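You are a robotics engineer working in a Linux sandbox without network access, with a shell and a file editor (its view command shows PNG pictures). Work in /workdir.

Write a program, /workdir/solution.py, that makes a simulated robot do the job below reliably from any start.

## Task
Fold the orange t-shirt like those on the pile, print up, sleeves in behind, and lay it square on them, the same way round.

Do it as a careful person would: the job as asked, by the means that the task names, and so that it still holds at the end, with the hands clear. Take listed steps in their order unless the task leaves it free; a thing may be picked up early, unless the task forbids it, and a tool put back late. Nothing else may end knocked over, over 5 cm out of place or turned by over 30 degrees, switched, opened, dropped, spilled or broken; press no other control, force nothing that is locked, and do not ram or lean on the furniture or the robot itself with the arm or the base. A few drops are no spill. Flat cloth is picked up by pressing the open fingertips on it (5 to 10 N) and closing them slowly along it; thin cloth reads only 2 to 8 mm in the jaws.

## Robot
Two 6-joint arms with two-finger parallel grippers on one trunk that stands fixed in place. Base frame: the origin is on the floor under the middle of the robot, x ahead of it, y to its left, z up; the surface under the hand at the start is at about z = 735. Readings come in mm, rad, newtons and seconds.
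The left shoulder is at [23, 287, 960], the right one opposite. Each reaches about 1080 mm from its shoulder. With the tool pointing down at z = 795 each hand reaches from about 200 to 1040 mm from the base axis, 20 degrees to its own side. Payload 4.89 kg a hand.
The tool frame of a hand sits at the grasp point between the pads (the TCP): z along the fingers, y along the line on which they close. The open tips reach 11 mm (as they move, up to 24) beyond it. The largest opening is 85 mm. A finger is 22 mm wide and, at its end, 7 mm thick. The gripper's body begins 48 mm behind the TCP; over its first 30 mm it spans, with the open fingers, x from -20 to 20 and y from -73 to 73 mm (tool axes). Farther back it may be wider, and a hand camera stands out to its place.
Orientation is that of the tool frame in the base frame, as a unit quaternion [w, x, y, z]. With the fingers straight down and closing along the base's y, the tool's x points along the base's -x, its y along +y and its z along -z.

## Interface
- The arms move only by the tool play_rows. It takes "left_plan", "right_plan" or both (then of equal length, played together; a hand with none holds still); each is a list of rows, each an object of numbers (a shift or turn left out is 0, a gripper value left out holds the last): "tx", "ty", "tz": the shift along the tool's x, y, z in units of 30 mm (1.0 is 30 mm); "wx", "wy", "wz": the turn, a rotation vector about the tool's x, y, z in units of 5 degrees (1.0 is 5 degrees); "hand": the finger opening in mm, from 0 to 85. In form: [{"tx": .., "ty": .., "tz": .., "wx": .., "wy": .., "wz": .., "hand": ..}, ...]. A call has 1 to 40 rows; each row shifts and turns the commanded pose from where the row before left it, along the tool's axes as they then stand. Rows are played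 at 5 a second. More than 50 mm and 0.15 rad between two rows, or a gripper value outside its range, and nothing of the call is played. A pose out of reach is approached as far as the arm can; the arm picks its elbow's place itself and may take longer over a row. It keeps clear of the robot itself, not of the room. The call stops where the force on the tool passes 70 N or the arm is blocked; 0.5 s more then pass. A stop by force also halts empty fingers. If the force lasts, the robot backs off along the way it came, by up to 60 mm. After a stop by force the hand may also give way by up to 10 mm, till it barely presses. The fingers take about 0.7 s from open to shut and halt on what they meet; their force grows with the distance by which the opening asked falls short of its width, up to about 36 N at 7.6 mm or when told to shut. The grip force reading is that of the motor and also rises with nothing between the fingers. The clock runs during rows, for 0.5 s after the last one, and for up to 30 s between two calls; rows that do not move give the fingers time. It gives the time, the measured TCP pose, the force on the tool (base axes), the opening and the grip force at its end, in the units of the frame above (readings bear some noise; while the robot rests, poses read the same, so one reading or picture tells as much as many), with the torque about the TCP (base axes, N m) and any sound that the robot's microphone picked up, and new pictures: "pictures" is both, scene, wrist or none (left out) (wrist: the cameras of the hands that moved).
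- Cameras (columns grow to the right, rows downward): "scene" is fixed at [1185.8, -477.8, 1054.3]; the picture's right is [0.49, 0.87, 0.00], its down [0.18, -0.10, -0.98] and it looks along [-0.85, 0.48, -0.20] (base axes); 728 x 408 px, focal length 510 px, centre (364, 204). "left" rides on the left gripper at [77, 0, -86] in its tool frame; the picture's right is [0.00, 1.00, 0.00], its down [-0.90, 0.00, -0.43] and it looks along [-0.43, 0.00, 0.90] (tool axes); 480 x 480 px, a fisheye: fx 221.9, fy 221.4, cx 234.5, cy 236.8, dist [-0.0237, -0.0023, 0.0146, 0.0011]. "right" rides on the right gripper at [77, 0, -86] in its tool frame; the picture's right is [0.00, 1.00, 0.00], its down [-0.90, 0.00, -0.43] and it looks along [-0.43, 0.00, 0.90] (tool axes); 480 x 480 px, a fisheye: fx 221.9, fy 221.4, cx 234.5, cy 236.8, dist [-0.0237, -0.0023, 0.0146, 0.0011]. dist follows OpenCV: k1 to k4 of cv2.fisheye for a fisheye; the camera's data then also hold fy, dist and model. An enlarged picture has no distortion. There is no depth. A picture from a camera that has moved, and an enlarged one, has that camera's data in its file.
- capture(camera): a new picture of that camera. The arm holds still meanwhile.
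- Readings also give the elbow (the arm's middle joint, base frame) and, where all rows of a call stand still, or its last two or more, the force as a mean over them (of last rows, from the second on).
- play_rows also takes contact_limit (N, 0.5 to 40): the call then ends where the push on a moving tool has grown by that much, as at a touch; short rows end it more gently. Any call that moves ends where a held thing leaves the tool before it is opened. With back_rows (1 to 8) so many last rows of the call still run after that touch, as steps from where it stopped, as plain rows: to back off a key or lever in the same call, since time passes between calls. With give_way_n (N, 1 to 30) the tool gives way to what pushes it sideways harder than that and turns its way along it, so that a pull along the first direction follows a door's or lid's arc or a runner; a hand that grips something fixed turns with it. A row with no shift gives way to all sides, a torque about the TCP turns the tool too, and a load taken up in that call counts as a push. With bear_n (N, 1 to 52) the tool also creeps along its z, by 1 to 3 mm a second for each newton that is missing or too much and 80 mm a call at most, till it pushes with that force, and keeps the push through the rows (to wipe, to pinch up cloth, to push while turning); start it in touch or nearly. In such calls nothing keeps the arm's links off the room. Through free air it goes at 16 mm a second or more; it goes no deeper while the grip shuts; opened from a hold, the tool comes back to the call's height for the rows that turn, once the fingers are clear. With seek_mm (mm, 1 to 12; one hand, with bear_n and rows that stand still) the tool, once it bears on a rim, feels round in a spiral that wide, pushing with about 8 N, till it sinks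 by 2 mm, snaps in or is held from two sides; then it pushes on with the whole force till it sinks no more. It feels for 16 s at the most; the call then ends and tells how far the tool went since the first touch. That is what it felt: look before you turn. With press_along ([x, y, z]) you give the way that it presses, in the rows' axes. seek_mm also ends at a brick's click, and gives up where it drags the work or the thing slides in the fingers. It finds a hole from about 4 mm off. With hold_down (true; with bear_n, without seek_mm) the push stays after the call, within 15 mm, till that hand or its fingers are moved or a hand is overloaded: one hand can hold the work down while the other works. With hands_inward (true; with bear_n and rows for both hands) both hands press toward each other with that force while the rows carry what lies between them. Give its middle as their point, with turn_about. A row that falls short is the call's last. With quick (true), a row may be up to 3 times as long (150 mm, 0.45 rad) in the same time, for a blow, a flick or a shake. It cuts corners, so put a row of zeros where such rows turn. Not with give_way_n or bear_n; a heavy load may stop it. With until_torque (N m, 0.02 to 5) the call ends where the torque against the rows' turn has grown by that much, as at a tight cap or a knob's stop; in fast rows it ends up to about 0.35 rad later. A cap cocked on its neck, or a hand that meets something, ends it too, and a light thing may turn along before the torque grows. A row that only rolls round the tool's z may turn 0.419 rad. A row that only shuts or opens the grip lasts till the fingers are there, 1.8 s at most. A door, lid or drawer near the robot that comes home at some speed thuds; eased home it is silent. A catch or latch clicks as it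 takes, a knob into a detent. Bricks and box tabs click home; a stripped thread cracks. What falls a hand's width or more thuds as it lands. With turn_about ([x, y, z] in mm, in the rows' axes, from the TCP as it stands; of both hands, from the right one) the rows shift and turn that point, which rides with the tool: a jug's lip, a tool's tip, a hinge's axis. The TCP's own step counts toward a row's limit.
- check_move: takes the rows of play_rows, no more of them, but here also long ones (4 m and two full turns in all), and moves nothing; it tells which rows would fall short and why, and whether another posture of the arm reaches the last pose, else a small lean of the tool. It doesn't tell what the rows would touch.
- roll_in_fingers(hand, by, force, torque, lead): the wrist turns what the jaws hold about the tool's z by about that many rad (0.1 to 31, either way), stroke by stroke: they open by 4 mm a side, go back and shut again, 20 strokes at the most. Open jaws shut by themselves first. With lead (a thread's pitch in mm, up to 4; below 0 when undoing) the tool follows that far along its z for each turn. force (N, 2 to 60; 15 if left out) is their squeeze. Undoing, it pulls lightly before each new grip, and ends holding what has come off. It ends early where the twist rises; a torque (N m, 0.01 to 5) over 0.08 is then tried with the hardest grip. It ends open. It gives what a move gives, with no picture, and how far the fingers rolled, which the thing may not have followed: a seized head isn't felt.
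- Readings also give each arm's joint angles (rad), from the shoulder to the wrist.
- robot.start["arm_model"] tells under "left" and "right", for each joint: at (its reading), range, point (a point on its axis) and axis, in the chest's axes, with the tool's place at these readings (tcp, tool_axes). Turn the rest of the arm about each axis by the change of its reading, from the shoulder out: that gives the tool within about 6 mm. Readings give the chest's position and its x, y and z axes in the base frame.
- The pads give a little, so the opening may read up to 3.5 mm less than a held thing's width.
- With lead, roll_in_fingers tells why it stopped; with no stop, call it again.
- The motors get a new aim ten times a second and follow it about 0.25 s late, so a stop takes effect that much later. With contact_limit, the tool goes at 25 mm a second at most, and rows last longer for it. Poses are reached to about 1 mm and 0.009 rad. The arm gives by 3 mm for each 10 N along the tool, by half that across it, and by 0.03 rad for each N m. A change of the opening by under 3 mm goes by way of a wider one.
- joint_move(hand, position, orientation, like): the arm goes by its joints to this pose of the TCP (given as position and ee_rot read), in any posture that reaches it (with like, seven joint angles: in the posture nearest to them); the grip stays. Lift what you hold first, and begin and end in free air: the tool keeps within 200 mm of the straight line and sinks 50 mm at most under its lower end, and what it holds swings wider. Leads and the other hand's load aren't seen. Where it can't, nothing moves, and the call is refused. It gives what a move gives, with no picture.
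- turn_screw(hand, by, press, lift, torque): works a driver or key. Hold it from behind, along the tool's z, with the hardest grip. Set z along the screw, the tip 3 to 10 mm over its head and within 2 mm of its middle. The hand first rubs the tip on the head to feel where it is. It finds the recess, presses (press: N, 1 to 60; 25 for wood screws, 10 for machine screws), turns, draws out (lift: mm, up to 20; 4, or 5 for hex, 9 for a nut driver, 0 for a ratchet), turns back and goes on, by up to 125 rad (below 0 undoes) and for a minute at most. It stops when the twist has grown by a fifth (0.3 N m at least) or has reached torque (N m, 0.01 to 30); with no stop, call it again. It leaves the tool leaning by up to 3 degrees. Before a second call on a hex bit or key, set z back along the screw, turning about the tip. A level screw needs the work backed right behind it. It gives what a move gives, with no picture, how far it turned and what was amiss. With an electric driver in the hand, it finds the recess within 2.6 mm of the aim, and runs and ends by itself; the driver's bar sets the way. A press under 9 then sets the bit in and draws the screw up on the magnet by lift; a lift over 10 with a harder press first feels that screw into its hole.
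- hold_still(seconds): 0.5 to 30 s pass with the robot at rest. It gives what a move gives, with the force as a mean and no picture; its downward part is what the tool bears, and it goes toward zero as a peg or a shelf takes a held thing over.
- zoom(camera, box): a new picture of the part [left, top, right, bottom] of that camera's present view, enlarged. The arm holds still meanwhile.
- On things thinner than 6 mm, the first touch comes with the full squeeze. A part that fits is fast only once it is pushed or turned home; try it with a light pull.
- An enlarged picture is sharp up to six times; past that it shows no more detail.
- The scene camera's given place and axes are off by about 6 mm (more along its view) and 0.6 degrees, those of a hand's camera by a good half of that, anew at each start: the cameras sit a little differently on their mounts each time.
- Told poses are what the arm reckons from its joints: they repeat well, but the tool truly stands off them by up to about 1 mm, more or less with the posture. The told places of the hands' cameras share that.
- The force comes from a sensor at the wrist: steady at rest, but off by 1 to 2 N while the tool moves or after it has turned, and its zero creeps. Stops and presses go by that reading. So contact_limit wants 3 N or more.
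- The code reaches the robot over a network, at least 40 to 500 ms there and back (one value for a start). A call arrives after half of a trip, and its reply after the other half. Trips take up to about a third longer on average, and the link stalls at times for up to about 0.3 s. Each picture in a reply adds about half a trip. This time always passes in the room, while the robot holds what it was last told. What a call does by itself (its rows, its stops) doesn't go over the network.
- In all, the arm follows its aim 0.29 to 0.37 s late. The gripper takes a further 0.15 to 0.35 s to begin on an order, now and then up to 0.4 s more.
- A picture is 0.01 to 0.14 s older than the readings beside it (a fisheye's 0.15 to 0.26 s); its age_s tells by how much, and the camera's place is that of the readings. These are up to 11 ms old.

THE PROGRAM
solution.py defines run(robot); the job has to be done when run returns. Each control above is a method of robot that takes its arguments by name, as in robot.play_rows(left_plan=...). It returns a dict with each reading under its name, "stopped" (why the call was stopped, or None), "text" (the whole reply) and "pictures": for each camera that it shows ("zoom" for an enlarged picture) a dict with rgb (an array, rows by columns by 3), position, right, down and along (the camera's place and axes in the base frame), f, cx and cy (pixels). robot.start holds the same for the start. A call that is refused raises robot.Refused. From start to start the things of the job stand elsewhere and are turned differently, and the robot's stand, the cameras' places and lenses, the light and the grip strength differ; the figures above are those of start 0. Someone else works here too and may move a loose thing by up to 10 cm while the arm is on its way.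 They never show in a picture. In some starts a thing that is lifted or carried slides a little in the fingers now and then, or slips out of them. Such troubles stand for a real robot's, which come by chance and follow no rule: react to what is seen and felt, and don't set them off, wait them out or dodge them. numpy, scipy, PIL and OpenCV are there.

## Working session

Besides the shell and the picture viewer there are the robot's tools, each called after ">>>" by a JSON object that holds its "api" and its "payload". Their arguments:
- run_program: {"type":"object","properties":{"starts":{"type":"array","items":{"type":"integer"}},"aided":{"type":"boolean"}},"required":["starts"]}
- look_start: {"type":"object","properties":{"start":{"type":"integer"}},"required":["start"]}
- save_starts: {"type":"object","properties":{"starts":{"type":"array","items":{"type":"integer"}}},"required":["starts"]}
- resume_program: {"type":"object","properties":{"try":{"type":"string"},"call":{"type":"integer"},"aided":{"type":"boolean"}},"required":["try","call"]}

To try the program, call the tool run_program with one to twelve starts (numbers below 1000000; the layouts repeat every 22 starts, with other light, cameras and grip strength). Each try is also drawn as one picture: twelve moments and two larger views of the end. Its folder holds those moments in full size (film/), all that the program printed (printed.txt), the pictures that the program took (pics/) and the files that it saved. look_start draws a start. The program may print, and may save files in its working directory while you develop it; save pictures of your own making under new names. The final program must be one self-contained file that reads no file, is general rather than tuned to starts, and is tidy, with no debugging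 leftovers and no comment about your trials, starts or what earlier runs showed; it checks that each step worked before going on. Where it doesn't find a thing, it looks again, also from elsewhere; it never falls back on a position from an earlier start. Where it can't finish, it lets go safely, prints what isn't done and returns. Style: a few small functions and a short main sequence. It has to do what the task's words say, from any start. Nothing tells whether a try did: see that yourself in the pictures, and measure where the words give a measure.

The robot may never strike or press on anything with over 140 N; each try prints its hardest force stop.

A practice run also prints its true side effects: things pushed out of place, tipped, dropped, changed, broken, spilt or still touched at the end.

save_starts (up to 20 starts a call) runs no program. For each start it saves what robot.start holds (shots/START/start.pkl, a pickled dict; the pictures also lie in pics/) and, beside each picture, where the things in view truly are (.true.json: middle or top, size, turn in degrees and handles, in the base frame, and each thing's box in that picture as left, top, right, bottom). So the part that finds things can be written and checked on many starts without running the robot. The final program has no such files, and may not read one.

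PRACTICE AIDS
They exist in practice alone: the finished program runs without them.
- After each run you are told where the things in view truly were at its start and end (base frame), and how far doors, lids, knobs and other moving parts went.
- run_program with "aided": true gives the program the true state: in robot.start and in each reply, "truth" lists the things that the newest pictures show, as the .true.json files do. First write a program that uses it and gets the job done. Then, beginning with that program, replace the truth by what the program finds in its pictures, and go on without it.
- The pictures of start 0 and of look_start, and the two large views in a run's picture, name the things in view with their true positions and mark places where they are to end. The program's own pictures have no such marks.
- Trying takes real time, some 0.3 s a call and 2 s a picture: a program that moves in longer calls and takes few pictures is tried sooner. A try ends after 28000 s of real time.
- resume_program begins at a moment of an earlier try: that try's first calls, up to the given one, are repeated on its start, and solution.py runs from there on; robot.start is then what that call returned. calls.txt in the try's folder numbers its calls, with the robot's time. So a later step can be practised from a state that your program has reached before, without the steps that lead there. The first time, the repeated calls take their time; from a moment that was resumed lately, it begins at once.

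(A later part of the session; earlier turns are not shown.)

```bash
cd /workdir; cat src/a_base.py src/e_plan.py src/g_shirt.py
```

```text
"""Fold the crumpled t-shirt like those on the pile and lay it square on them.

Lengths are in mm and angles in rad, in the base frame.
"""
from collections import namedtuple
from itertools import accumulate, islice, permutations, product, takewhile

import cv2
import numpy as np
from scipy import ndimage, optimize
from scipy.spatial import distance
from scipy.spatial.transform import Rotation, Slerp

TABLE = 735.0
UP = np.array([0.0, 0.0, 1.0])
DEG = np.pi / 180


class Setback(Exception):
    """A step did not work out; the shirt has to be spread out anew."""


class Miss(Setback):
    """Something was not found or not caught; the step can be tried again."""


# ---------------------------------------------------------------- geometry

def norm(v):
    return np.linalg.norm(v, axis=-1)


def unit(v):
    return v / (norm(v)[..., None] + 1e-9)


def dot(a, b):
    return (a * b).sum(-1)


def wrap(angle):
    return (angle + np.pi) % (2 * np.pi) - np.pi


def heading(v):
    return np.arctan2(v[..., 1], v[..., 0])


def toward(angle):
    return np.stack([np.cos(angle), np.sin(angle)], -1)


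def at(xy, z):
    """Points of the plane, put at the height z."""
    xy = np.asarray(xy, float)
    return np.stack(np.broadcast_arrays(xy[..., 0], xy[..., 1], z), -1)


def turn(vector):
    vector = np.asarray(vector, float)
    return Rotation.from_rotvec(vector.reshape(-1, 3)).as_matrix().reshape(vector.shape + (3,))


def placed(points, pose):
    """Points of a flat thing's own frame on the table; pose is (x, y, heading)."""
    points = np.asarray(points, float)
    return pose[:2] + points[..., :1] * toward(pose[2]) + points[..., 1:] * toward(pose[2] + np.pi / 2)


def relative(points, pose):
    return (points - pose[:2]) @ np.column_stack([toward(pose[2]), toward(pose[2] + np.pi / 2)])


# ---------------------------------------------------------------- arm model

HANDS = ("left", "right")
MIRROR = {"left": np.array([1.0, -1.0, 1.0]), "right": np.ones(3)}
SHOULDER = np.array([60.0, -420.0, 960.0])
UPPER_ARM, FOREARM, WRIST_SIDE, WRIST_OUT, TOOL = 425.0, 392.0, 134.0, 100.0, 242.0
FINGERTIP = 24.0
JOINT_LOW = np.array([-1.5, -1.2, 0.27, -0.9, 0.45, -2.9])
JOINT_HIGH = np.array([1.7, 1.9, 2.62, 4.6, 2.7, 2.9])
CAMERA = np.array([77.0, 0.0, -86.0])
PARKED = np.array([-0.7, -0.25, 1.6, 1.35, np.pi / 2, 0.0])
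HAND_BALLS = np.array([[0, 0, -285], [0, 0, -242], [0, 0, -190], [0, 0, -140], [0, 0, -95],
                       [0, 36, -50], [0, -36, -50], [84, 0, -98]])
BALL_RADII = np.array([65, 65, 70, 58, 58, 58, 48, 48, 48, 52, 52, 52, 55, 52, 45, 48, 48, 32, 32, 28])


def joints_for(hand, tcp, axes):
    """Joint angles that put the tool at these poses; the elbow comes out straight where it can't."""
    z, x = axes[..., 2] * MIRROR[hand], axes[..., 0] * MIRROR[hand]
    wrist = tcp * MIRROR[hand] - TOOL * z - SHOULDER
    q0 = heading(wrist) - np.arcsin(np.minimum(1, WRIST_SIDE / norm(wrist[..., :2])))
    ahead, side = at(toward(q0), 0), at(toward(q0 + np.pi / 2), 0)
    link = unit(np.cross(z, side))
    wrist = wrist - WRIST_OUT * link
    out, high = dot(wrist, ahead), wrist[..., 2]
    q2 = np.arccos(np.clip((out**2 + high**2 - UPPER_ARM**2 - FOREARM**2) / (2 * UPPER_ARM * FOREARM), -1, 1))
    q1 = np.arctan2(out, high) - np.arctan2(FOREARM * np.sin(q2), UPPER_ARM + FOREARM * np.cos(q2))
    q3 = wrap(q1 + q2 + np.arctan2(link[..., 2], dot(link, ahead)) - 1.8) + 1.8
    q4 = np.arccos(np.clip(dot(z, side), -1, 1))
    q5 = np.arctan2(dot(np.cross(x, link), z), -dot(link, x))
    return np.stack([q0, q1, q2, q3, q4, q5], -1)


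def in_range(q, leeway=0):
    return ((q > JOINT_LOW - leeway) & (q < JOINT_HIGH + leeway)).all(-1)


def homeward(hand, xy):
    return (SHOULDER * MIRROR[hand])[:2] - xy


def arm_at(hand, q):
    """For joint angles q: the TCP, the tool's axes, and the middles of balls that cover the arm."""
    q0, q1, q2, q3, q4, q5 = np.moveaxis(q, -1, 0)[..., None]
    ahead = at(toward(q0[..., 0]), 0)
    side = np.cross(UP, ahead)
    elbow = SHOULDER + UPPER_ARM * (np.sin(q1) * ahead + np.cos(q1) * UP)
    fore = FOREARM * (np.sin(q1 + q2) * ahead + np.cos(q1 + q2) * UP)
    link = np.cos(q3 - q1 - q2) * ahead + np.sin(q3 - q1 - q2) * UP
    z = np.cos(q4) * side + np.sin(q4) * np.cross(side, link)
    x = -np.cos(q5) * link - np.sin(q5) * np.cross(z, link)
    wrist = elbow + fore + WRIST_SIDE * side
    arm = [elbow + 40 * side, elbow + 150 * side, *np.linspace(SHOULDER, elbow, 5)[:4] + 138 * side,
           *np.linspace(elbow, elbow + fore, 5)[1:], wrist - 30 * link, wrist + 30 * link]
    tcp, x, z = (v * MIRROR[hand] for v in (wrist + WRIST_OUT * link + TOOL * z, x, z))
    axes = np.stack([x, np.cross(z, x), z], -1)
    on_hand = tcp[..., None, :] + HAND_BALLS @ np.swapaxes(axes, -1, -2)
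    return tcp, axes, np.concatenate([np.stack(arm, -2) * MIRROR[hand], on_hand], -2)


def raised(hand, q, height):
    """The joint angles at which the hand, lifted as straight up as can be, is so high over the table."""
    tcp, axes, balls = arm_at(hand, q)
    rise = max(0, TABLE + height - min(tcp[2], balls[-len(HAND_BALLS):, 2].min() - 50))
    options = joints_for(hand, tcp + at(np.outer(np.arange(0, 250, 10), unit(homeward(hand, tcp[:2]))), rise), axes)
    return np.clip(options[(options[:, 2] > JOINT_LOW[2]).argmax()], JOINT_LOW, JOINT_HIGH)


def route(hand, start, goal, height):
    """Joint angles, a row apart, that take a hand up to the height, over and down."""
    corners = [start, raised(hand, start, height), raised(hand, goal, height), goal]
    angles = [start]
    for leg in zip(corners, corners[1:]):
        tcps, axes, _ = arm_at(hand, np.linspace(*leg, 11))
        rows = max(norm(np.diff(tcps, axis=0)).max() / 4.5, norm(np.diff(axes, axis=0)).max() / 0.0115)
        angles += list(np.linspace(*leg, int(rows + 0.99) + 1)[1:])
    return np.array(angles)


def gap_between(balls, others):
    squares = dot(balls, balls)[..., None] + dot(others, others)[..., None, :] - 2 * balls @ np.swapaxes(others, -1, -2)
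    return (np.sqrt(abs(squares)) - BALL_RADII - BALL_RADII[:, None]).min((-1, -2))


# ---------------------------------------------------------------- planning how the hands go

# A way is a hand's stops, from the pinch to where it lets go.
# A stop is the place of the shut fingertips (x, y, height), the heading of the held edge's outward normal,
# the hand's lean toward that side, and the play that heading and lean are allowed.
Path = namedtuple("Path", "way cost tcps axes balls")
PINCH_PLAY = 0.55

# One way or two that are gone together, what speaks against them, and the pose at which they leave the shirt.
Option = namedtuple("Option", "cost ways outcome")

# How far from the edge the fingers shut, how wide they open for it, and how thick the cloth lies there.
Grip = namedtuple("Grip", "bite opening thickness")
THIN, THICK = Grip(27, 36, 4), Grip(27, 44, 12)

SIDE, TILT, SLANT, SWIVEL = np.array(list(product(
    (1, -1), *(DEG * np.r_[0, steps, -np.array(steps)] for steps in
               ([15, 28, 40, 52, 68, 85], [15, 30, 50, 70, 86], [14, 30, 60]))))).T
TILTED = turn(-(SIDE * TILT)[:, None] * [1, 0, 0]) @ turn(SIDE[:, None] * np.pi / 2 * UP) @ np.diag([1, -1, -1])
SLANTED = turn(SLANT[:, None] * [0, 1, 0]) @ TILTED
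SWIVELLED = turn(SWIVEL[:, None] * UP)


def crowding(gap, least, ample):
    return np.where(gap < least, np.inf, np.clip((ample - gap) / (ample - least), 0, 1)**2)


def postures(room, hand, stop):
    """The ways to hold a hand at a stop: their numbers, costs, joint angles, TCPs, axes and balls."""
    yaw, lean, play = stop[3:]
    at_pinch = play == PINCH_PLAY
    cost = 0.6 * (SLANT**2 + SWIVEL**2) / play**2 + (1.5 if at_pinch else 0.02) * TILT**2
    fine = np.hypot(SLANT, SWIVEL) <= play
    picks = np.flatnonzero(fine & (SLANT == 0) & (abs(TILT) < 1) if at_pinch else fine)
    axes = turn(yaw * UP) @ SWIVELLED[picks] @ turn([0, lean, 0]) @ SLANTED[picks]
    tcps = stop[:3] + TABLE * UP - FINGERTIP * axes[..., 2]
    q = joints_for(hand, tcps, axes)
    fine = in_range(q) & (not at_pinch or in_range(joints_for(hand, tcps + at(14 * toward(yaw), 10), axes)))
    picks, q = picks[fine], q[fine]
    tcps, axes, balls = arm_at(hand, q)
    cost = cost[picks] + crowding(room.clearance(balls), 6, 30) + 0.4 * crowding(q[:, 2], 0.2, 0.7)
    if at_pinch and stop[2] == 0:
        cost += 3 * crowding(value_at(room.open, stop[:2] + np.outer([-5, 40], toward(yaw))).min(), -6, 30)
    best = cost.argsort()[:min(240, np.isfinite(cost).sum())]
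    return picks[best], cost[best], q[best], tcps[best], axes[best], balls[best]


def chains(way, layers, other_arm):
    """Paths through the postures of a way beside the other arm's balls, one for each pinch, the easiest first.

    A hand that tilts or swivels away from how it pinched twists the cloth.
    """
    links = []
    for i, (picks, cost, q, _, _, balls) in enumerate(layers):
        cost = cost + crowding(gap_between(balls, other_arm[i]), 18, 70)
        if i == 0:
            pinches, costs = picks, cost
        else:
            jumps = distance.cdist(q, layers[i - 1][2])
            twists = (TILT[picks, None] - TILT[pinches])**2 + (SWIVEL[picks, None] - SWIVEL[pinches])**2
            steps = np.where((SIDE[picks, None] == SIDE[pinches]) & (jumps < 1.6),
                             costs + 0.1 * jumps**2 + 1.5 * twists / way[i, 5]**4, np.inf)
            links.append(steps.argmin(1))
            pinches, costs = pinches[links[-1]], cost + steps.min(1)
        if not np.isfinite(costs).any():
            return
    while costs.min() < np.inf:
        chain = [costs.argmin()]
        for link in links[::-1]:
            chain.insert(0, link[chain[0]])
        yield Path(way, costs.min(), *(np.array([layer[k][i] for layer, i in zip(layers, chain)]) for k in (3, 4, 5)))
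        used = pinches[chain[-1]]
        costs[(TILT[pinches] == TILT[used]) & (SIDE[pinches] == SIDE[used])] = np.inf


def teamwork(room, hands, ways):
    """Paths by hand on which these hands can go these ways together."""
    layers = [[postures(room, hand, stop) for stop in way] for hand, way in zip(hands, ways)]
    for (hand, way, own), *others in permutations(zip(hands, ways, layers)):
        parked = arm_at(HANDS[hand == "left"], PARKED)[2]
        for path in islice(chains(way, own, [parked] * len(way)), 10):
            if not others:
                yield {hand: path}
            for other, *course in others:
                for beside in islice(chains(*course, path.balls), 1):
                    yield {hand: path, other: beside}


def all_clear(room, paths):
    """Whether the arms keep off each other and the room between the stops, too."""
    arms = []
    for hand, path in paths.items():
        stops = np.arange(len(path.way))
        marks = np.linspace(0, stops[-1], 5 * len(stops))
        axes = Slerp(stops, Rotation.from_matrix(path.axes))(marks).as_matrix()
        q = joints_for(hand, np.column_stack([np.interp(marks, stops, column) for column in path.tcps.T]), axes)
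        arms.append(arm_at(hand, q)[2])
        if not in_range(q, 0.12).all() or room.clearance(arms[-1]).min() < 0:
            return False
    return len(arms) < 2 or gap_between(*arms).min() > 14


def total(costs):
    """The sum of costs; those after an infinite one are not worked out."""
    result = 0
    for result in accumulate(costs):
        if result == np.inf:
            break
    return result


def reaches(room, hand, way):
    """Whether a hand gets to where its way begins, goes farthest and ends."""
    far = norm(homeward(hand, way[:, :2]))
    return far.max() < 1110 and all(len(postures(room, hand, way[i])[0]) for i in (0, far.argmax(), -1))


def plans(room, options, enough=4):
    """The first few options that the hands can manage, as (cost, paths, outcome), the easiest first."""
    found = []
    for option in islice(options, 500):
        for hands in permutations(HANDS, len(option.ways)):
            if option.cost < np.inf and all(reaches(room, *pair) for pair in zip(hands, option.ways)):
                rated = [(option.cost + sum(path.cost for path in paths.values()), paths, option.outcome)
                         for paths in teamwork(room, hands, option.ways)]
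                found += islice((plan for plan in sorted(rated, key=first) if all_clear(room, plan[1])), 1)
        if len(found) >= enough:
            break
    return sorted(found, key=first)


def effort(room, options):
    """The cost of the first option that the hands can manage."""
    return min(map(first, plans(room, options, 1)), default=np.inf)


def first(items):
    return items[0]


def sites(room, left_half, jobs, margin, spacing=40):
    """Poses at which a shape lies on open table, with their costs, the most promising first.

    Each job lists the points that one hand is going to have to reach, and those for the other hand.
    """
    footprint = np.concatenate([trace([point, point * [1, -1]], 90) for point in trace(left_half, 25)])
    spots = GROUND[::8, ::8][room.open[::8, ::8] > 0]
    poses, costs = [], []
    for angle in np.arange(0, 360, 6) * DEG:
        points = spots[:, None, None, None] + placed(jobs, np.r_[0, 0, angle])
        far = [crowding(1070 - norm(homeward(hand, points)).max(-1), 0, 300) for hand in HANDS]
        cost = (far[0] + far[1][..., ::-1]).min(-1).sum(-1)
        near = spots[cost < np.inf]
        spare = value_at(room.open, near[:, None] + placed(footprint, np.r_[0, 0, angle])).min(-1)
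        costs.append(3 * crowding(spare, margin, margin + 60) + 2 * cost[cost < np.inf])
        poses.append(at(near, angle))
    poses, costs = np.concatenate(poses), np.concatenate(costs)
    while costs.min(initial=np.inf) < np.inf:
        pose = poses[costs.argmin()]
        yield costs.min(), pose
        costs[np.maximum(norm(poses[:, :2] - pose[:2]), 200 * abs(wrap(poses[:, 2] - pose[2]))) < spacing] = np.inf


# ---------------------------------------------------------------- ways for the cloth

# A hold is where the fingertips shut on the cloth (x, y) and the heading of the outward normal of the edge there.

def within(pose, x, y=0.0, turned=0.0):
    """A pose that is given in another's frame."""
    return np.r_[placed([x, y], pose), pose[2] + turned]


def way_from(hold, stops=(), level=0):
    return np.array([[*hold[:2], level, hold[2], 0, PINCH_PLAY], *stops])


def folding(hold, crease, height, lean, play, pull=0):
    """The way that turns cloth over a crease, which heads for the hold; the shirt may first be pulled that way."""
    x, y = relative(hold[:2], crease)
    skew = wrap(hold[2] - crease[2])
    stops = [[*placed([x + share * pull, y], crease), 60, hold[2], 0, play] for share in (0.2, 1) if pull]
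    for share in np.linspace(0, 1, 7)[1:]:
        cos, sin = toward(share * np.pi)
        stops.append([*placed([0.9 * pull + x * cos, y], crease), 0.8 * x * sin + height * share,
                      crease[2] + skew * cos, -lean * share, play])
    return way_from(hold, stops)


def laying(holds, source, goal, flip, descent, widen=1.0, level=0):
    """The ways that hang the cloth from the holds and trail it down, so that the frame source comes to lie at goal.

    Both frames lie between the hands and head away from the cloth.
    descent lists how far before the goal and how high the hands go, with their lean and play.
    """
    sense = -1 if flip else 1
    top = within(goal, -descent[0][0])[:2]
    rise, play = descent[0][1], descent[0][3]
    risen = source[:2] + min(0.4, 0.4 * rise / (norm(top - source[:2]) + 1)) * (top - source[:2])
    shortest = wrap(goal[2] + np.pi * flip - source[2])
    for spin in [shortest] + [shortest - 2 * np.pi * np.sign(shortest)] * int(abs(shortest) > 2.4):
        course = [(np.r_[(source[:2] + risen) / 2, source[2]], level + 0.28 * rise, 0, 0.7 * play),
                  (np.r_[risen, source[2]], 0.7 * rise, 0, play)]
        for share in np.linspace(0, 1, int(max(abs(spin) / 0.6, norm(top - risen) / 220)) + 2)[1:]:
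            course.append((np.r_[risen + share * (top - risen), source[2] + share * spin], rise + 35,
                           share * descent[0][2], play))
        course += [(np.r_[within(goal, -before)[:2], source[2] + spin], *rest) for before, *rest in descent]
        yield [way_from(hold, [[*placed(relative(hold[:2], source) * widen, pose), height,
                                hold[2] + pose[2] - source[2], sense * lean, loose]
                               for pose, height, lean, loose in course], level) for hold in holds]


def trailing(drop, play, drag=35):
    """The descent that lays cloth out which hangs so far down, and draws its far end so far over the table."""
    return [(drop + drag, drop, 0, 1.75), (drop / 2 + min(drag, 15), drop / 2, 0.2, play),
            (22, 50, 0.4, play), (0, 15, 0.4, play)]


def dragging(holds, source, poses, lean):
    """The ways that slide the cloth over the table, so that the frame source passes through these poses."""
    return [way_from(hold, [[*placed(relative(hold[:2], source), pose), 22, hold[2] + pose[2] - source[2], lean, 1]
                            for pose in poses]) for hold in holds]


def span(holds):
    return norm((holds[0] - holds[1])[:2])


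def between(left, right):
    """The frame midway between two holds."""
    return np.r_[(left + right)[:2] / 2, heading(left - right) - np.pi / 2]


# ---------------------------------------------------------------- the shirt

# Left halves of outlines, from the neck round to the middle of the lower edge; x points to the collar.
FLAT = np.array([[228, 0], [230, 35], [238, 57], [230, 70], [198, 170], [130, 285], [46, 230], [70, 176],
                 [-238, 172], [-238, 0]], float)
STRIP = np.array([*FLAT[:4], [217, 108], [-238, 89], [-238, 0]])
PACK = np.array([*STRIP[:5], [-6, 100], [-6, 0]]) - [116, 0]
DIAGONAL = 570.0


def outline(left_half, right_half=None):
    return trace(np.concatenate([left_half, (left_half if right_half is None else right_half)[::-1] * [1, -1]]))


def sleeveless(line):
    return line[(abs(line[:, 1]) < 170) | (line[:, 0] < 25)]


BODY = sleeveless(outline(FLAT))
LOWER_HALF = BODY[BODY[:, 0] < -30]
UPPER_HALF = BODY[BODY[:, 0] > -70]
YOKE = BODY[BODY[:, 0] > 208]


class Shirt(namedtuple("Shirt", "pose depth printed picture", defaults=(None, False, None))):
    """The shirt's pose, a map of how deep each spot lies in it, and whether its print shows; or a pose to come."""

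    def points(self):
        return GROUND[self.depth > 0]

    def hold(self, x, y, normal, grip=THIN):
        """The hold on the edge that runs near a point of the shirt, with the outward normal in degrees."""
        spot, steps = within(self.pose, x, y, normal * DEG), np.arange(-110, 51)
        if self.depth is None:
            return within(spot, -grip.bite)
        inside = value_at(self.depth, spot[:2] + np.outer(steps, toward(spot[2]))) > 0
        if not inside.any():
            raise Setback("an edge of the shirt is missing")
        return within(spot, steps[inside].max() - grip.bite)

    def tips(self, spots):
        """Holds at these points of the edge, but none close to an earlier one."""
        points, holds = self.points(), []
        for spot in spots:
            hold = within(np.r_[spot, heading(spot - points[norm(points - spot) < 60].mean(0))], -THIN.bite)
            if all(span([hold, other]) > 45 for other in holds):
                holds.append(hold)
        return holds

    def ends(self, origin):
        """Holds at the outermost points, the farthest from origin first."""
        hull = cv2.convexHull(np.float32(self.points()))[:, 0]
        return self.tips(hull[np.argsort(-norm(hull - origin[:2]))])

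    def sleeves(self):
        """Holds at the tips of the sleeves, with 1 for the shirt's own left one and -1 for the right."""
        for side in (1, -1):
            tip, corner = placed([FLAT[5] * [1, side], FLAT[-2] * [1, -side]], self.pose)
            for end in [end for end in self.ends(corner) if norm(end[:2] - tip) < 150][:1]:
                yield end, -side if self.printed else side

    def likely_sleeves(self):
        """Holds at the corners; first come those that are sharp and have a notch like an armpit beside them."""
        points, rim = self.points(), GROUND[abs(self.depth) < CELL]
        hull = cv2.convexHull(np.float32(rim))
        notch = np.array([cv2.pointPolygonTest(hull, point, True) for point in rim])
        return self.tips(sorted(self.corners(), key=lambda corner: (norm(points - corner) < 100).sum() / 50
                                - notch[norm(rim - corner) < 130].max()))

    def corners(self):
        return cv2.approxPolyDP(cv2.convexHull(np.float32(self.points())), 12, True)[:, 0]

    def depth_at(self, points):
        return value_at(self.depth, placed(points, self.pose))

    def misfits(self, line):
        return abs(self.depth_at(line))

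    def misfit(self, line):
        return np.minimum(self.misfits(line), 30).mean()

    def overhang(self, line):
        """How far the cloth reaches beyond an outline."""
        polygon = np.float32(placed(line, self.pose))
        return -min(cv2.pointPolygonTest(polygon, corner, True) for corner in self.corners().tolist())

    def fitted(self, line, guesses=()):
        """The shirt with the pose, near its present one or a guess, at which this line follows its edge best."""
        guesses = [self.pose, *self.pose + at(70 * toward(np.arange(6) * np.pi / 3), 0), *guesses]
        return min((self._replace(pose=refine(line, self.depth, pose)) for pose in guesses),
                   key=lambda fit: fit.misfit(line))


def find_hem(shirt):
    """The shirt with its true pose if its lower half lies flat; else None."""
    guesses = [within(between(*pair), -FLAT[-1, 0]) for pair in permutations(shirt.corners(), 2)
               if 240 < norm(pair[0] - pair[1]) < 380]
    fit = shirt.fitted(LOWER_HALF, guesses)
    return fit if fit.misfit(LOWER_HALF) < 8.5 and fit.depth_at([-90, 0]) > 135 else None


def find_shoulders(shirt):
    """The shirt with its true pose if its shoulders and one sleeve lie flat; else None."""
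    fits = [(7.5, None)]
    for side, (tip, other) in product((1, -1), permutations(shirt.corners(), 2)):
        if norm(tip - other) > 400:
            line = trace(np.concatenate([FLAT[7::-1], FLAT[:5] * [1, -1]]) * [1, side])
            guess = within(np.r_[tip, between(*[tip, other][::side])[2]], *FLAT[5] * [-1, -side])
            fit = shirt._replace(pose=refine(line, shirt.depth, guess))
            if (fit.depth_at([[120, 0], FLAT[6] * [1, side]]) > [75, -15]).all():
                fits.append((fit.misfit(line), fit))
    return min(fits, key=first)[1]


def find_yoke(shirt):
    """The shirt with its true pose if its upper half lies flat about where it is expected; else None."""
    fit = shirt.fitted(UPPER_HALF)
    near = abs(wrap(fit.pose[2] - shirt.pose[2])) < 0.35 and span([fit.pose, shirt.pose]) < 95
    return fit if near and fit.misfit(UPPER_HALF) < 9 and fit.depth_at([60, 0]) > 125 else None
```

```bash
cd /workdir; cat src/b_arms.py src/c_vision.py src/h_spread.py; cat dev/x.py dev/e.py dev/debug.py; cat /tmp/p2.py
```

```text
# ---------------------------------------------------------------- moving

def rows_along(start, tcps, axes, counts):
    """Rows that lead from the pose start through the given poses, so many for each."""
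    rows = []
    here, facing = start
    for goal, goal_axes, count in zip(tcps, axes, counts):
        spin = Rotation.from_matrix(facing.T @ goal_axes).as_rotvec() / count
        for _ in range(count):
            step = np.r_[facing.T @ (goal - here) / count / 30, spin / (5 * DEG)]
            rows.append(dict(zip(("tx", "ty", "tz", "wx", "wy", "wz"), step.tolist())))
            facing = facing @ turn(spin)
        here = goal
    return rows


class Arms:
    """The robot's two arms, their newest readings and the room in which they move."""

    def __init__(self, robot):
        self.robot = robot
        self.state = robot.start
        self.room = None
        self.misses = 0

    def pose(self, hand):
        axes = Rotation.from_quat(np.roll(self.state[hand + "_ee_rot"], -1)).as_matrix()
        return np.array(self.state[hand + "_position"]), axes

    def joints(self, hand):
        return np.delete(self.state[hand + "_joint angles"], 2)

    def push(self, hand):
        return self.state[hand + "_ft_force"][2]

    def holds(self, hand):
        return 0.3 < self.state[hand + "_width"] < 25

    def picture(self, hand):
        return balanced(self.robot.capture(camera=hand)["pictures"][hand])

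    def play(self, rows, **options):
        """Play rows for one hand or both; tell whether they ran to their end."""
        for first in range(0, max(map(len, rows.values())), 40):
            plans = {hand + "_plan": plan[first:first + 40] for hand, plan in rows.items()}
            self.state = self.robot.play_rows(**plans, **options)
            if self.state["stopped"] or "out of reach" in self.state["text"]:
                return False
        return True

    def move(self, paths, speed=240, opening=None, **options):
        """Lead each hand through its (TCPs, axes), in step with the other; set the opening in the last second."""
        counts = 1
        for hand, (tcps, axes) in paths.items():
            here, facing = self.pose(hand)
            spins = Rotation.from_matrix(np.swapaxes([facing, *axes[:-1]], 1, 2) @ axes).magnitude()
            shifts = norm(np.diff([here, *tcps], axis=0))
            counts = np.maximum(counts, np.ceil(np.maximum(shifts * 5 / speed, spins / 0.147)).astype(int))
        rows = {hand: rows_along(self.pose(hand), *path, counts) for hand, path in paths.items()}
        if opening is not None:
            for plan in rows.values():
                plan[-5:][0]["hand"] = opening
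        return self.play(rows, **options)

    def shift(self, shifts, **options):
        """Move each hand by its vector without turning it."""
        return self.move({hand: ([self.pose(hand)[0] + by], [self.pose(hand)[1]]) for hand, by in shifts.items()},
                         **options)

    def routes(self, goals):
        """Paths on which the empty hands get to these joint angles, clear of each other and the room."""
        def risk(gaps):
            return (np.clip(5 - gaps / 10, 0, None)**4).sum()

        routes, options = [], []
        for hand in HANDS:
            poses = [arm_at(hand, route(hand, self.joints(hand), goals.get(hand, PARKED), height))
                     for height in ((120, 220, 330) if self.room else (330,))]
            routes.append([(risk(self.room.clearance(pose[2])) if self.room else 0, *pose) for pose in poses])
        for pair, head_start in product(product(*routes), (0, 4, -4, 10, -10, 20, -20, 40, -40)):
            waits = max(head_start, 0), max(-head_start, 0)
            rows = np.arange(max(wait + len(one[1]) for wait, one in zip(waits, pair)))
            left, right = ([part[np.clip(rows - wait, 0, len(part) - 1)] for part in one[1:]]
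                           for wait, one in zip(waits, pair))
            options.append((len(rows) + sum(map(first, pair)) + risk(gap_between(left[2], right[2])),
                            {"left": left[:2], "right": right[:2]}))
        return min(options, key=first)[1]

    def edge_apart(self):
        """Take each hand a step to where its arm has more room."""
        steps = np.array(list(product((-40, 0, 40), (-40, 0, 40), (0, 40))))
        for hand, other in permutations(HANDS):
            here, axes = self.pose(hand)
            q = joints_for(hand, here + steps, axes)
            balls = arm_at(hand, q)[2]
            gaps = gap_between(balls, arm_at(other, self.joints(other))[2])
            if self.room:
                gaps = np.minimum(gaps, 4 * self.room.clearance(balls))
            self.shift({hand: steps[(gaps + 100 * in_range(q)).argmax()]})

    def travel(self, goals):
        """Take the open hands to these joint angles; an arm without a goal is parked."""
        for _ in range(3):
            if self.move(self.routes(goals), opening=85):
                return
            self.edge_apart()
        raise Miss("an arm was stopped on its way")

    def set_fingers(self, hands, opening):
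        return self.play({hand: [{"hand": opening}] for hand in hands})


# ---------------------------------------------------------------- seeing

CELL = 2.5
CORNER = np.array([150.0, -850.0])
GROUND = CORNER + CELL * np.moveaxis(np.mgrid[:460, :820], 0, -1)


def balanced(picture):
    """The picture without its colour cast, which shows on the green table."""
    r, g, b = np.moveaxis(cv2.blur(picture["rgb"], (7, 7)) + 1.0, -1, 0)
    green = (g > 40) & (g > r) & (g > b) & (g**2 > 1.23 * r * b)
    gains = [np.median((g / r)[green]) / 1.26, 1, np.median((g / b)[green]) / 1.16] if green.sum() > 2000 else 1
    return {**picture, "rgb": np.uint8(np.minimum(picture["rgb"] * gains, 255))}


def colours_at(picture, points):
    """The colours that a hand camera shows at a grid of points; black where it can't see."""
    x, y, z = ((points - picture["position"]) @ np.array(picture[axis]) for axis in ("right", "down", "along"))
    radius = np.hypot(x, y) + 1e-9
    angle = np.arctan2(radius, z)
    bent = angle * np.polyval([*picture["dist"][::-1], 1], angle**2) / radius
    u, v = picture["f"] * bent * x, picture["fy"] * bent * y
    seen = (angle < 1.05) & ((v < 22) | ((abs(u) < 50) & (v < 110)))
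    colours = cv2.remap(cv2.GaussianBlur(picture["rgb"], (0, 0), 0.7), np.float32(u + picture["cx"]),
                        np.float32(v + picture["cy"]), cv2.INTER_LINEAR)
    return np.moveaxis(np.float32(colours) * seen[..., None], -1, 0)


def is_orange(colours):
    r, g, b = colours + 3
    return (r > 25) & (g < 0.76 * r) & (b < 0.64 * r) & (g - b < 0.56 * (r - b)) & (g - b > 0.1 * (r - b))


def is_table(colours):
    r, g, b = colours
    return (g > 20) & (g > 1.1 * r + 2) & (g > b)


def value_at(grid, xy, cell=CELL):
    """A map of the table, read at these points."""
    index = np.moveaxis((np.asarray(xy) - CORNER) / cell, -1, 0)
    return ndimage.map_coordinates(grid, index.reshape(2, -1), order=1, mode="nearest").reshape(index.shape[1:])


def depth_in(mask):
    """How far each cell lies inside the mask; below zero outside."""
    inside, outside = (cv2.distanceTransform(np.uint8(m), cv2.DIST_L2, 0) for m in (mask, ~mask))
    return np.where(mask, inside - 0.5, 0.5 - outside) * CELL


def largest(mask):
    labels, count = ndimage.label(mask)
    return labels == 1 + np.bincount(labels.ravel())[1:].argmax() if count else mask


def trace(corners, step=12):
    """Points along the line through these corners."""
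    corners = np.asarray(corners, float)
    lengths = np.r_[0, np.cumsum(norm(np.diff(corners, axis=0)))]
    marks = np.linspace(0, lengths[-1], int(lengths[-1] / step) + 2)
    return np.column_stack([np.interp(marks, lengths, column) for column in corners.T])


def rectangle(size):
    return trace(np.array([[1, 1], [1, -1], [-1, -1], [-1, 1], [1, 1]]) * size / 2)


def refine(outline, depth, pose):
    """The pose near the given one at which the outline lies best on the border of a depth map."""
    return optimize.least_squares(lambda p: value_at(depth, placed(outline, p)), pose,
                                  loss="cauchy", f_scale=5, x_scale=[1, 1, 0.005]).x


def locate(outline, depth):
    """The best pose for an outline whose origin lies in the cloth, and its mean misfit."""
    def misfit(points):
        return np.minimum(abs(value_at(depth, points)), 20).mean(-1)

    spots = GROUND[::4, ::4][depth[::4, ::4] >= min(30, depth[::4, ::4].max())]
    angles = np.arange(0, 360, 6) * DEG
    scores = np.array([misfit(spots[:, None] + placed(outline, np.r_[0, 0, angle])) for angle in angles])
    poses = [refine(outline, depth, np.r_[spots[scores[i].argmin()], angles[i]]) for i in scores.min(1).argsort()[:6]]
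    best = min(poses, key=lambda pose: misfit(placed(outline, pose)))
    return best, misfit(placed(outline, best))


def cloth_in(picture, height):
    """Maps of the cloth and of the print on it, for cloth that lies so high over the table."""
    colours = colours_at(picture, at(GROUND, TABLE + height))
    orange = is_orange(colours)
    cloth = ndimage.binary_opening(ndimage.binary_fill_holes(orange) & ~is_table(colours), iterations=2)
    whiteness = (colours[2] + 3) / (colours[0] + 3)
    plain = np.median(whiteness[orange]) if orange.any() else 0
    return cloth, ndimage.binary_erosion(cloth, iterations=5) & (whiteness > plain + 0.4 * (1 - plain))


def shows_neckline(picture, collar, height):
    """Whether the round seam of the front neckline lies about this pose, which is midway between its ends."""
    arcs = np.multiply.outer([49, 56, 63], toward(np.linspace(125, 235, 21) * DEG)).reshape(-1, 2)
    points = placed(np.mgrid[-20:21:2, -22:23:2].reshape(2, -1).T[:, None] + arcs, collar)
    inner, seam, outer = np.split(np.log(colours_at(picture, at(points, TABLE + height)).sum(0) + 1), 3, axis=1)
    return np.percentile(np.minimum(inner, outer) - seam, 30, axis=1).max() > 0.022


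def rumpling(picture, mask, height):
    """How strongly folds shade the cloth in a part of the map."""
    light = np.log(colours_at(picture, at(GROUND, TABLE + height)).sum(0) + 1)
    fine, broad = (ndimage.gaussian_filter(light * mask, blur)[mask] / ndimage.gaussian_filter(1.0 * mask, blur)[mask]
                   for blur in (1.3, 6))
    return np.percentile(abs(fine - broad), 97)


# ---------------------------------------------------------------- ways to spread the shirt out

# An edge by which two hands spread the shirt: where the left one may take it (x, y, normal; the best first),
# and the descents for it with their costs.
Edge = namedtuple("Edge", "name spots descents")
SHOULDERS = Edge("shoulders", [(201, 158, 25), (197, 171, 50), (192, 180, 70)], [(0, trailing(430, 1.3))])
HEM = Edge("hem", [(-238, -y, 180) for y in (150, 132, 114, 98, 82)],
           [((45 - drag) / 20, trailing(455, 1.3, drag)) for drag in (45, 15, -15, -50, -90)])


def pinching(room, holds):
    """What it costs to take the cloth up at these holds together."""
    return effort(room, [Option(0, dragging(holds, holds[0], holds[:1], 0), None)])


def trails(room, ends):
    """Hang the shirt from an end and trail it out where the hands can get at both its tips.

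    Each end comes with the side to which it is to go: 1 for the left, -1 for the right.
    """
    tips = np.array([[0, 0, 0], [2 * THIN.bite - DIAGONAL, 0, np.pi]])
    cone = [[50, 20], [-225, 95], [-455, 130], [-535, 80]]
    spots, pairs = list(islice(sites(room, cone, [tips[:, None, :2]], 0), 400)), []
    for side in (1, -1):
        places = ((cost + pinching(room, [within(site, *tip) for tip in tips]), site)
                  for cost, site in spots if side * np.sin(site[2]) > 0.4)
        for cost, site in islice((place for place in places if place[0] < np.inf), 20):
            pairs += [(cost + 2 * rank + 30 * (side != wish), end, site) for rank, (end, wish) in enumerate(ends)]
    for cost, end, site in sorted(pairs, key=first):
        level = (PILE_HEIGHT + 10) * (value_at(room.off_pile, end[:2]) < -20)
        ways = next(laying([end], end, site, np.cos(site[2] - end[2]) < 0, trailing(DIAGONAL - 25, 1.6), 1, level))
        yield Option(cost, ways, within(site, -240))


def stretches(room, left, right):
    """Hang the shirt between two ends that lie far apart, and lay it out with them on these sides."""
    width = span([left, right])
    widen = np.clip(510 / (width + 1), 1, 1.04)
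    shape = [[15, widen * width / 2 + 40], [-100, 250], [-235, 190], [-375, 150]]
    jobs = [[[[-60, 240]], [[-350, -80]]], [[[-60, -240]], [[-350, 80]]]]
    for cost, site in sites(room, shape, jobs, -10) if width > 440 else ():
        ahead = np.cos(site[2])
        holds = [left, right] if ahead > 0 else [right, left]
        ways = next(laying(holds, between(*holds), site, False, trailing(360, 1.3), widen))
        yield Option(cost + 5 * (abs(ahead) < 0.5) + 3 * (ahead * room.handed > 0), ways, within(site, -150))


def grip_spots(room, shirt, edge):
    """The best two spots of an edge at which the hands can pinch it together."""
    ranks = sorted(product(range(len(edge.spots)), repeat=2), key=lambda pair: (max(pair), -min(pair)))
    pairs = [(edge.spots[i], np.multiply(edge.spots[j], [1, -1, -1])) for i, j in ranks]
    return next((pair for pair in pairs if pinching(room, [shirt.hold(*spot) for spot in pair]) < np.inf), pairs[0])


def spreads(room, shirt, edge, places, flip):
    """Hang the shirt from an edge and lay it flat at one of these places."""
    spots = grip_spots(room, shirt, edge)
    holds = [shirt.hold(*spot) for spot in spots]
    for cost, site, descent in sorted(((cost + more, site, descent) for cost, site in places
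                                       for more, descent in edge.descents), key=first):
        flat = [Shirt(site).hold(*spot) for spot in spots]
        widen = np.clip((span(flat) + 8) / span(holds), 1, 1.09)
        for ways in laying(holds, between(*holds), between(*flat), flip, descent, widen):
            yield Option(cost, ways, site)


def folding_places(room):
    """Poses of the flat shirt at which the hands can lay it down and make all its folds, with their costs."""
    def costs(shirt):
        yield effort(room, side_folds(shirt, -1))
        yield effort(room, side_folds(shirt, 1))
        yield effort(room, half_folds(room, Shirt(within(shirt.pose, -5))))
        yield effort(room, [landing(room, shirt.pose)])
        yield 5 * crowding(value_at(room.off_pile, placed(YOKE + [30, 0], shirt.pose)).min(), -60, 50)
        yield 6 * (abs(wrap(shirt.pose[2] - room.pile[2])) < 0.42)
        yield 4 * (effort(room, half_folds(room, Shirt(within(shirt.pose, -30)))) == np.inf)
        yield 0.6 * min(effort(room, spreads(room, shirt, HEM, [(0, shirt.pose)], False)), 15)

    side = np.array([[[90, 228], [90, -8]], [[-155, 141], [-155, 40]]])
    hem = np.array([[-211, 66], [-20, 66]])
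    jobs = [side, side * [1, -1], [[[180, 150]] * 2, [[180, -150]] * 2], [hem, hem * [1, -1]]]
    candidates = islice(sites(room, [*FLAT[:5], [135, 265], [25, 240], *FLAT[7:]], jobs, -27, 20), 400)
    places = ((1.3 * cost + total(costs(Shirt(site))), site) for cost, site in candidates)
    places = sorted(islice((place for place in places if place[0] < np.inf), 70), key=first)
    if not places:
        raise Setback("there is no room to fold the shirt")
    return places


def landing(room, site):
    """The end of the ways that spread the shirt by its shoulders."""
    option = next(spreads(room, Shirt(site), SHOULDERS, [(0, site)], False))
    return option._replace(ways=[way[-4:] for way in option.ways])


def handedness(room):
    """1 if at the best place the shirt's own left shoulder falls to the left hand, else -1."""
    option = landing(room, room.places[0][1])
    _, paths, _ = plans(room, [option])[0]
    return 1 if paths["left"].way is option.ways[0] else -1


def pile_pic(arms):
    room=arms.room;n=int(arms.state['time'])
    pic=_S['pic'];P=placed(np.moveaxis(np.mgrid[200:-200:-1,200:-200:-1],0,-1),room.pile)
    im=np.uint8(np.moveaxis(colours_at(pic,at(P,TABLE+55)),0,-1))[...,::-1].copy();cv2.rectangle(im,(93,78),(307,322),(255,255,0));cv2.imwrite(f'top{n:04d}.png',im);L('FINAL',*(rel(room) or []))
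    pickle.dump(dict(pic=pic,before=_S['pilepic'],pile=room.pile,truth=_S['truth']),open(f'final{n:04d}.pkl','wb'))
    side_view(arms,room.pile[:2],f'{n:04d}')
def rel(room):
    t=_S['truth']
    if not t: return None
    f=lambda p:_r([*relative(np.array(p[:2]),room.pile),p[2]-TABLE])
    return 'h',*map(f,t['own_corners'][:2]),'s',*map(f,t['own_corners'][2:]),'n',f(t['neck']),'box',*map(f,t.get('corners',[])),'top',t['top_z']-TABLE
_ha=handedness
def handedness(room):
    h=_ha(room);pickle.dump(dict(table=np.packbits(room.table>0),free=np.packbits(room.free>0),heights=room.heights,pile=room.pile,places=room.places,handed=h),open('room.pkl','wb'));return h
_cs=check_stack
def check_stack(arms):
    try: _cs(arms);L('OKAY')
    except Setback as e: L('  SETBACK in check :',e);e.seen=1;raise
    finally: pile_pic(arms)
_un=unfold
def unfold(arms,pose,done):
    r=_un(arms,pose,done);L('  =',r[1]);return r
_mo=make_out
def make_out(s):
    r=_mo(s);L('  edges',[(e.name,bool(f.printed),_f3(f.pose)) for e,f in r]);return r
_lp=look_at_pile
def look_at_pile(arms,spot):
    try: _lp(arms,spot)
    finally: _S['pilepic']=_S['pic'];pickle.dump(_S['pic'],open('pilepic.pkl','wb'))
_lead=lead
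def lead(arms,paths,speed):
    way=next(iter(paths.values())).way;n=len(way)
    if speed>200 or way[-1,2]<50: return _lead(arms,paths,speed)
    L('   reach x',_r(relative(way[-5,:2],arms.room.pile)))
    return _lead(arms,paths,speed)
LIMIT=3600

# ---- dev hooks
import sys, pickle, time, traceback
PICS=globals().get('PICS');VERBOSE=globals().get('VERBOSE');_T0=time.time();_S={'n':0,'truth':None}
def L(*a):
    with open('log.txt','a') as f: print(*a,file=f)
def _r(x): return np.round(np.asarray(x,float)).astype(int).tolist()
def _wrapf(name,after=None,before=None):
    f=globals()[name]
    def g(*a,**k):
        if before: before(*a,**k)
        try: r=f(*a,**k)
        except Setback as e:
            if not getattr(e,'seen',0): L('  SETBACK in',name,':',e,[a[0].state[h+'_width'] for h in HANDS] if isinstance(a[0],Arms) else '');e.seen=1
            raise
        if after: after(r,*a,**k)
        return r
    globals()[name]=g
_play=Arms.play
def _p(self,rows,**o):
    if PICS and any(self.holds(h) or 30<self.state[h+'_width']<40 and self.pose(h)[0][2]>765 for h in rows): o['pictures']=PICS
    ok=_play(self,rows,**o);s=self.state
    if not ok and 'contact_limit' not in o: L('  ! play',s['stopped'],[l for l in s['text'].split('\n') if 'reach' in l],[(_r(s[h+'_position']),s[h+'_joint angles'],s[h+'_width']) for h in rows])
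    for l in s['text'].split('\n'):
        if 'sound' in l: L('  ! ',l)
    if VERBOSE: L('     .',round(s['time'],1),len(next(iter(rows.values()))),o,[(round((self.pose(h)[0]+24*self.pose(h)[1][:,2])[2]-TABLE),_r(s[h+'_ft_force']),s[h+'_width']) for h in rows],(s['stopped'] or '')[:60])
    return ok
Arms.play=_p
_move=Arms.move
def _m(self,paths,**k):
    ok=_move(self,paths,**k)
    for h,(t,a) in paths.items():
        if ok and norm(self.pose(h)[0]-t[-1])>7: L('   off',h,self.state['time'],_r(self.pose(h)[0]-t[-1]))
    return ok
Arms.move=_m
def _pic(self,hand):
    r=self.robot.capture(camera=hand);_S['pic']=balanced(r['pictures'][hand])
    _S['truth']=next((t for t in r.get('truth') or [] if t['name']=='orange t-shirt'),None)
    return _S['pic']
Arms.picture=_pic
def _f3(s): return _r([s[0],s[1],wrap(s[2])/DEG])
def _look(r,arms,*a,**k):
    r=r or Shirt(arms.room.pile,-arms.room.off_pile)
    _S['n']+=1;t=_S['truth'];n=f"{int(arms.state['time']):04d}"
    ink=cloth_in(_S['pic'],8)[1]&(r.depth>0)
    _S['look']=(f'look{n}.pkl',dict(pic=_S['pic'],cloth=np.packbits(r.depth>0),ink=np.packbits(ink),truth=t,pile=arms.room.pile,pose=r.pose));_save()
    L(f"look{n} real={time.time()-_T0:.0f} area={(r.depth>0).sum()*CELL**2/1e3:.0f} ink={ink.sum()}",t and (t['lies_open'],t['top_z']))
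    if time.time()-_T0>globals().get('LIMIT',3000): raise RuntimeError('time')
def _save(**k): _S['look'][1].update(k);pickle.dump(_S['look'][1],open(_S['look'][0],'wb'))
_wrapf('look_at_shirt',_look)
_fit=Shirt.fitted
def _fitted(self,line,*g):
    r=_fit(self,line,*g);m=r.misfits(line)
    if r.misfit(line)>7.5 and sys._getframe(1).f_code.co_name!='recognise': return r
    L('   fit',_f3(r.pose),'mean/90/95/max',_r([r.misfit(line),*np.percentile(m,[90,95,100])]),_r(r.misfits(outline(FLAT)).max()) if line is BODY else '');_save(line=placed(line,r.pose));return r
Shirt.fitted=_fitted
def _perf(arms,shirt,ch,*a,**k):
    import sys
    if not ch: return
    _save(ways={h:p.way for h,p in ch[0][1].items()})
    L(f"  {sys._getframe(2).f_code.co_name} t={arms.state['time']:.0f} cpu={time.process_time():.0f} cost={ch[0][0]:.1f} to {_f3(ch[0][2])}",*[f"{h[0]}{_r(p.way[0,:2])} tilt {_r(np.arccos(-p.axes[[0,-1],2,2].clip(-1,1))/DEG)}" for h,p in ch[0][1].items()])
_wrapf('drift',lambda r,*a:norm(r)>7 and L('   drift',r))
_wrapf('pinch',lambda r,arms,paths,*a:L('   pinched',[arms.state[h+'_width'] for h in paths]))
_wrapf('perform',None,_perf)
for _n in ('recognise','lay_flat','fold_and_stack'): _wrapf(_n)
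_wrapf('look_at_pile',lambda r,arms,*a:L('pile',_f3(arms.room.pile)))
def side_view(arms,spot,name):
    hand=min(HANDS,key=lambda h:abs(norm(homeward(h,spot))-850));home=unit(homeward(hand,spot));back,height=260,200
    x,z=unit(at(height*home,-back)),unit(at(-back*home,-height));axes=np.column_stack([x,np.cross(z,x),z])@turn([0,.25,0])
    arms.travel({hand:joints_for(hand,at(spot+back*home,TABLE+height)-axes@CAMERA,axes)})
    cv2.imwrite(f'side_{name}.png',arms.robot.zoom(camera=hand,box=[115,100,355,270])['pictures']['zoom']['rgb'][...,::-1])
_run=run
def run(robot):
    try: _run(robot)
    except Exception: L(traceback.format_exc())
    L(f'end real={time.time()-_T0:.0f}')
__name__='x';exec(open('/workdir/dev/replan.py').read())
import re
def upright(f,line,x0,half,z,k=1.25):
    d=load(f);s=shirt_of(f).fitted(line);pose=within(s.pose,x0)
    G=np.moveaxis(np.mgrid[half[0]:-half[0]:-k,half[1]:-half[1]:-k],0,-1)
    im=np.uint8(np.moveaxis(colours_at(d['pic'],at(placed(G,pose),TABLE+z)),0,-1))[...,::-1].copy()
    px=lambda p:tuple(int(v) for v in ((np.array(half)-relative(np.asarray(p)[:2],pose))/k)[::-1])
    if d['truth']:
        for t,p in zip('hhssn',d['truth']['own_corners']+[d['truth']['neck']]): cv2.putText(im,t,tuple(np.add(px(p),[-4,4]).tolist()),0,.45,(255,255,0))
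    for p in placed(line,s.pose): cv2.circle(im,px(p),0,(255,255,255))
    for h,w in d.get('ways',{}).items(): cv2.line(im,px(w[0]),px(w[0,:2]+27*toward(w[0,3])),(255,0,0) if h=='left' else (0,0,160),2)
    cv2.putText(im,f.split('start')[1].replace('/look',' ')[:-4],(2,12),0,.45,(0,255,255));return im
def chain(D):
    out=[];cur=[];look=None
    for l in open(D+'/log.txt'):
        if l.startswith('look'): look=D+'/'+l[:8]+'.pkl'
        m=re.match(r'  (\w+) t=',l)
        if m:
            if m[1]=='unfold': cur=[]
            else: cur.append((m[1],look))
        if l.startswith('FINAL'): out.append(cur);cur=[]
    return list(zip(out,sorted(glob.glob(D+'/top*.png'))))
if len(sys.argv)>2:
  rows=[]
  for a in sys.argv[2:]:
    st,i=(a+':0').split(':')[:2];c,top=chain(f'/workdir/runs/{sys.argv[1]}_start{st}')[int(i)]
    F=lambda n:[f for m,f in c if m==n]
    ims=[upright(F('fold_side')[0],BODY,0,(280,280),5,2),upright(F('fold_side')[-1],sleeveless(outline(STRIP,FLAT)),0,(280,250),6,2),upright(F('fold_in_half')[-1],outline(STRIP),0,(280,160),10,2),upright(F('deliver')[-1],outline(PACK),0,(175,160),15),cv2.resize(cv2.imread(top)[25:375,40:360][:,::-1],(256,280))]
    rows.append(np.hstack(ims))
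  cv2.imwrite('/workdir/v/a.png',np.vstack(rows))
```

```bash
cd /workdir; ls runs | tail -30; ls runs/$(ls runs | tail -1) | head -80
```

```text
045_start187
045_start188
045_start191
045_start194
045_start195
045_start197
046_start198
046_start200
046_start201
046_start203
046_start205
046_start206
046_start208
046_start209
046_start210
046_start213
046_start217
046_start219
047_start222
047_start223
047_start224
047_start226
047_start228
047_start231
047_start232
047_start233
047_start234
047_start238
047_start239
047_start241
calls.txt
film
film.png
final0473.pkl
final0795.pkl
log.txt
look0024.pkl
look0081.pkl
look0121.pkl
look0148.pkl
look0180.pkl
look0216.pkl
look0250.pkl
look0283.pkl
look0287.pkl
look0312.pkl
look0340.pkl
look0383.pkl
look0434.pkl
look0485.pkl
look0517.pkl
look0544.pkl
look0571.pkl
look0604.pkl
look0638.pkl
look0672.pkl
look0674.pkl
look0702.pkl
look0728.pkl
look0761.pkl
pics
pilepic.pkl
printed.txt
room.pkl
side_0473.png
side_0795.png
solution.py
top0473.png
top0795.png
```

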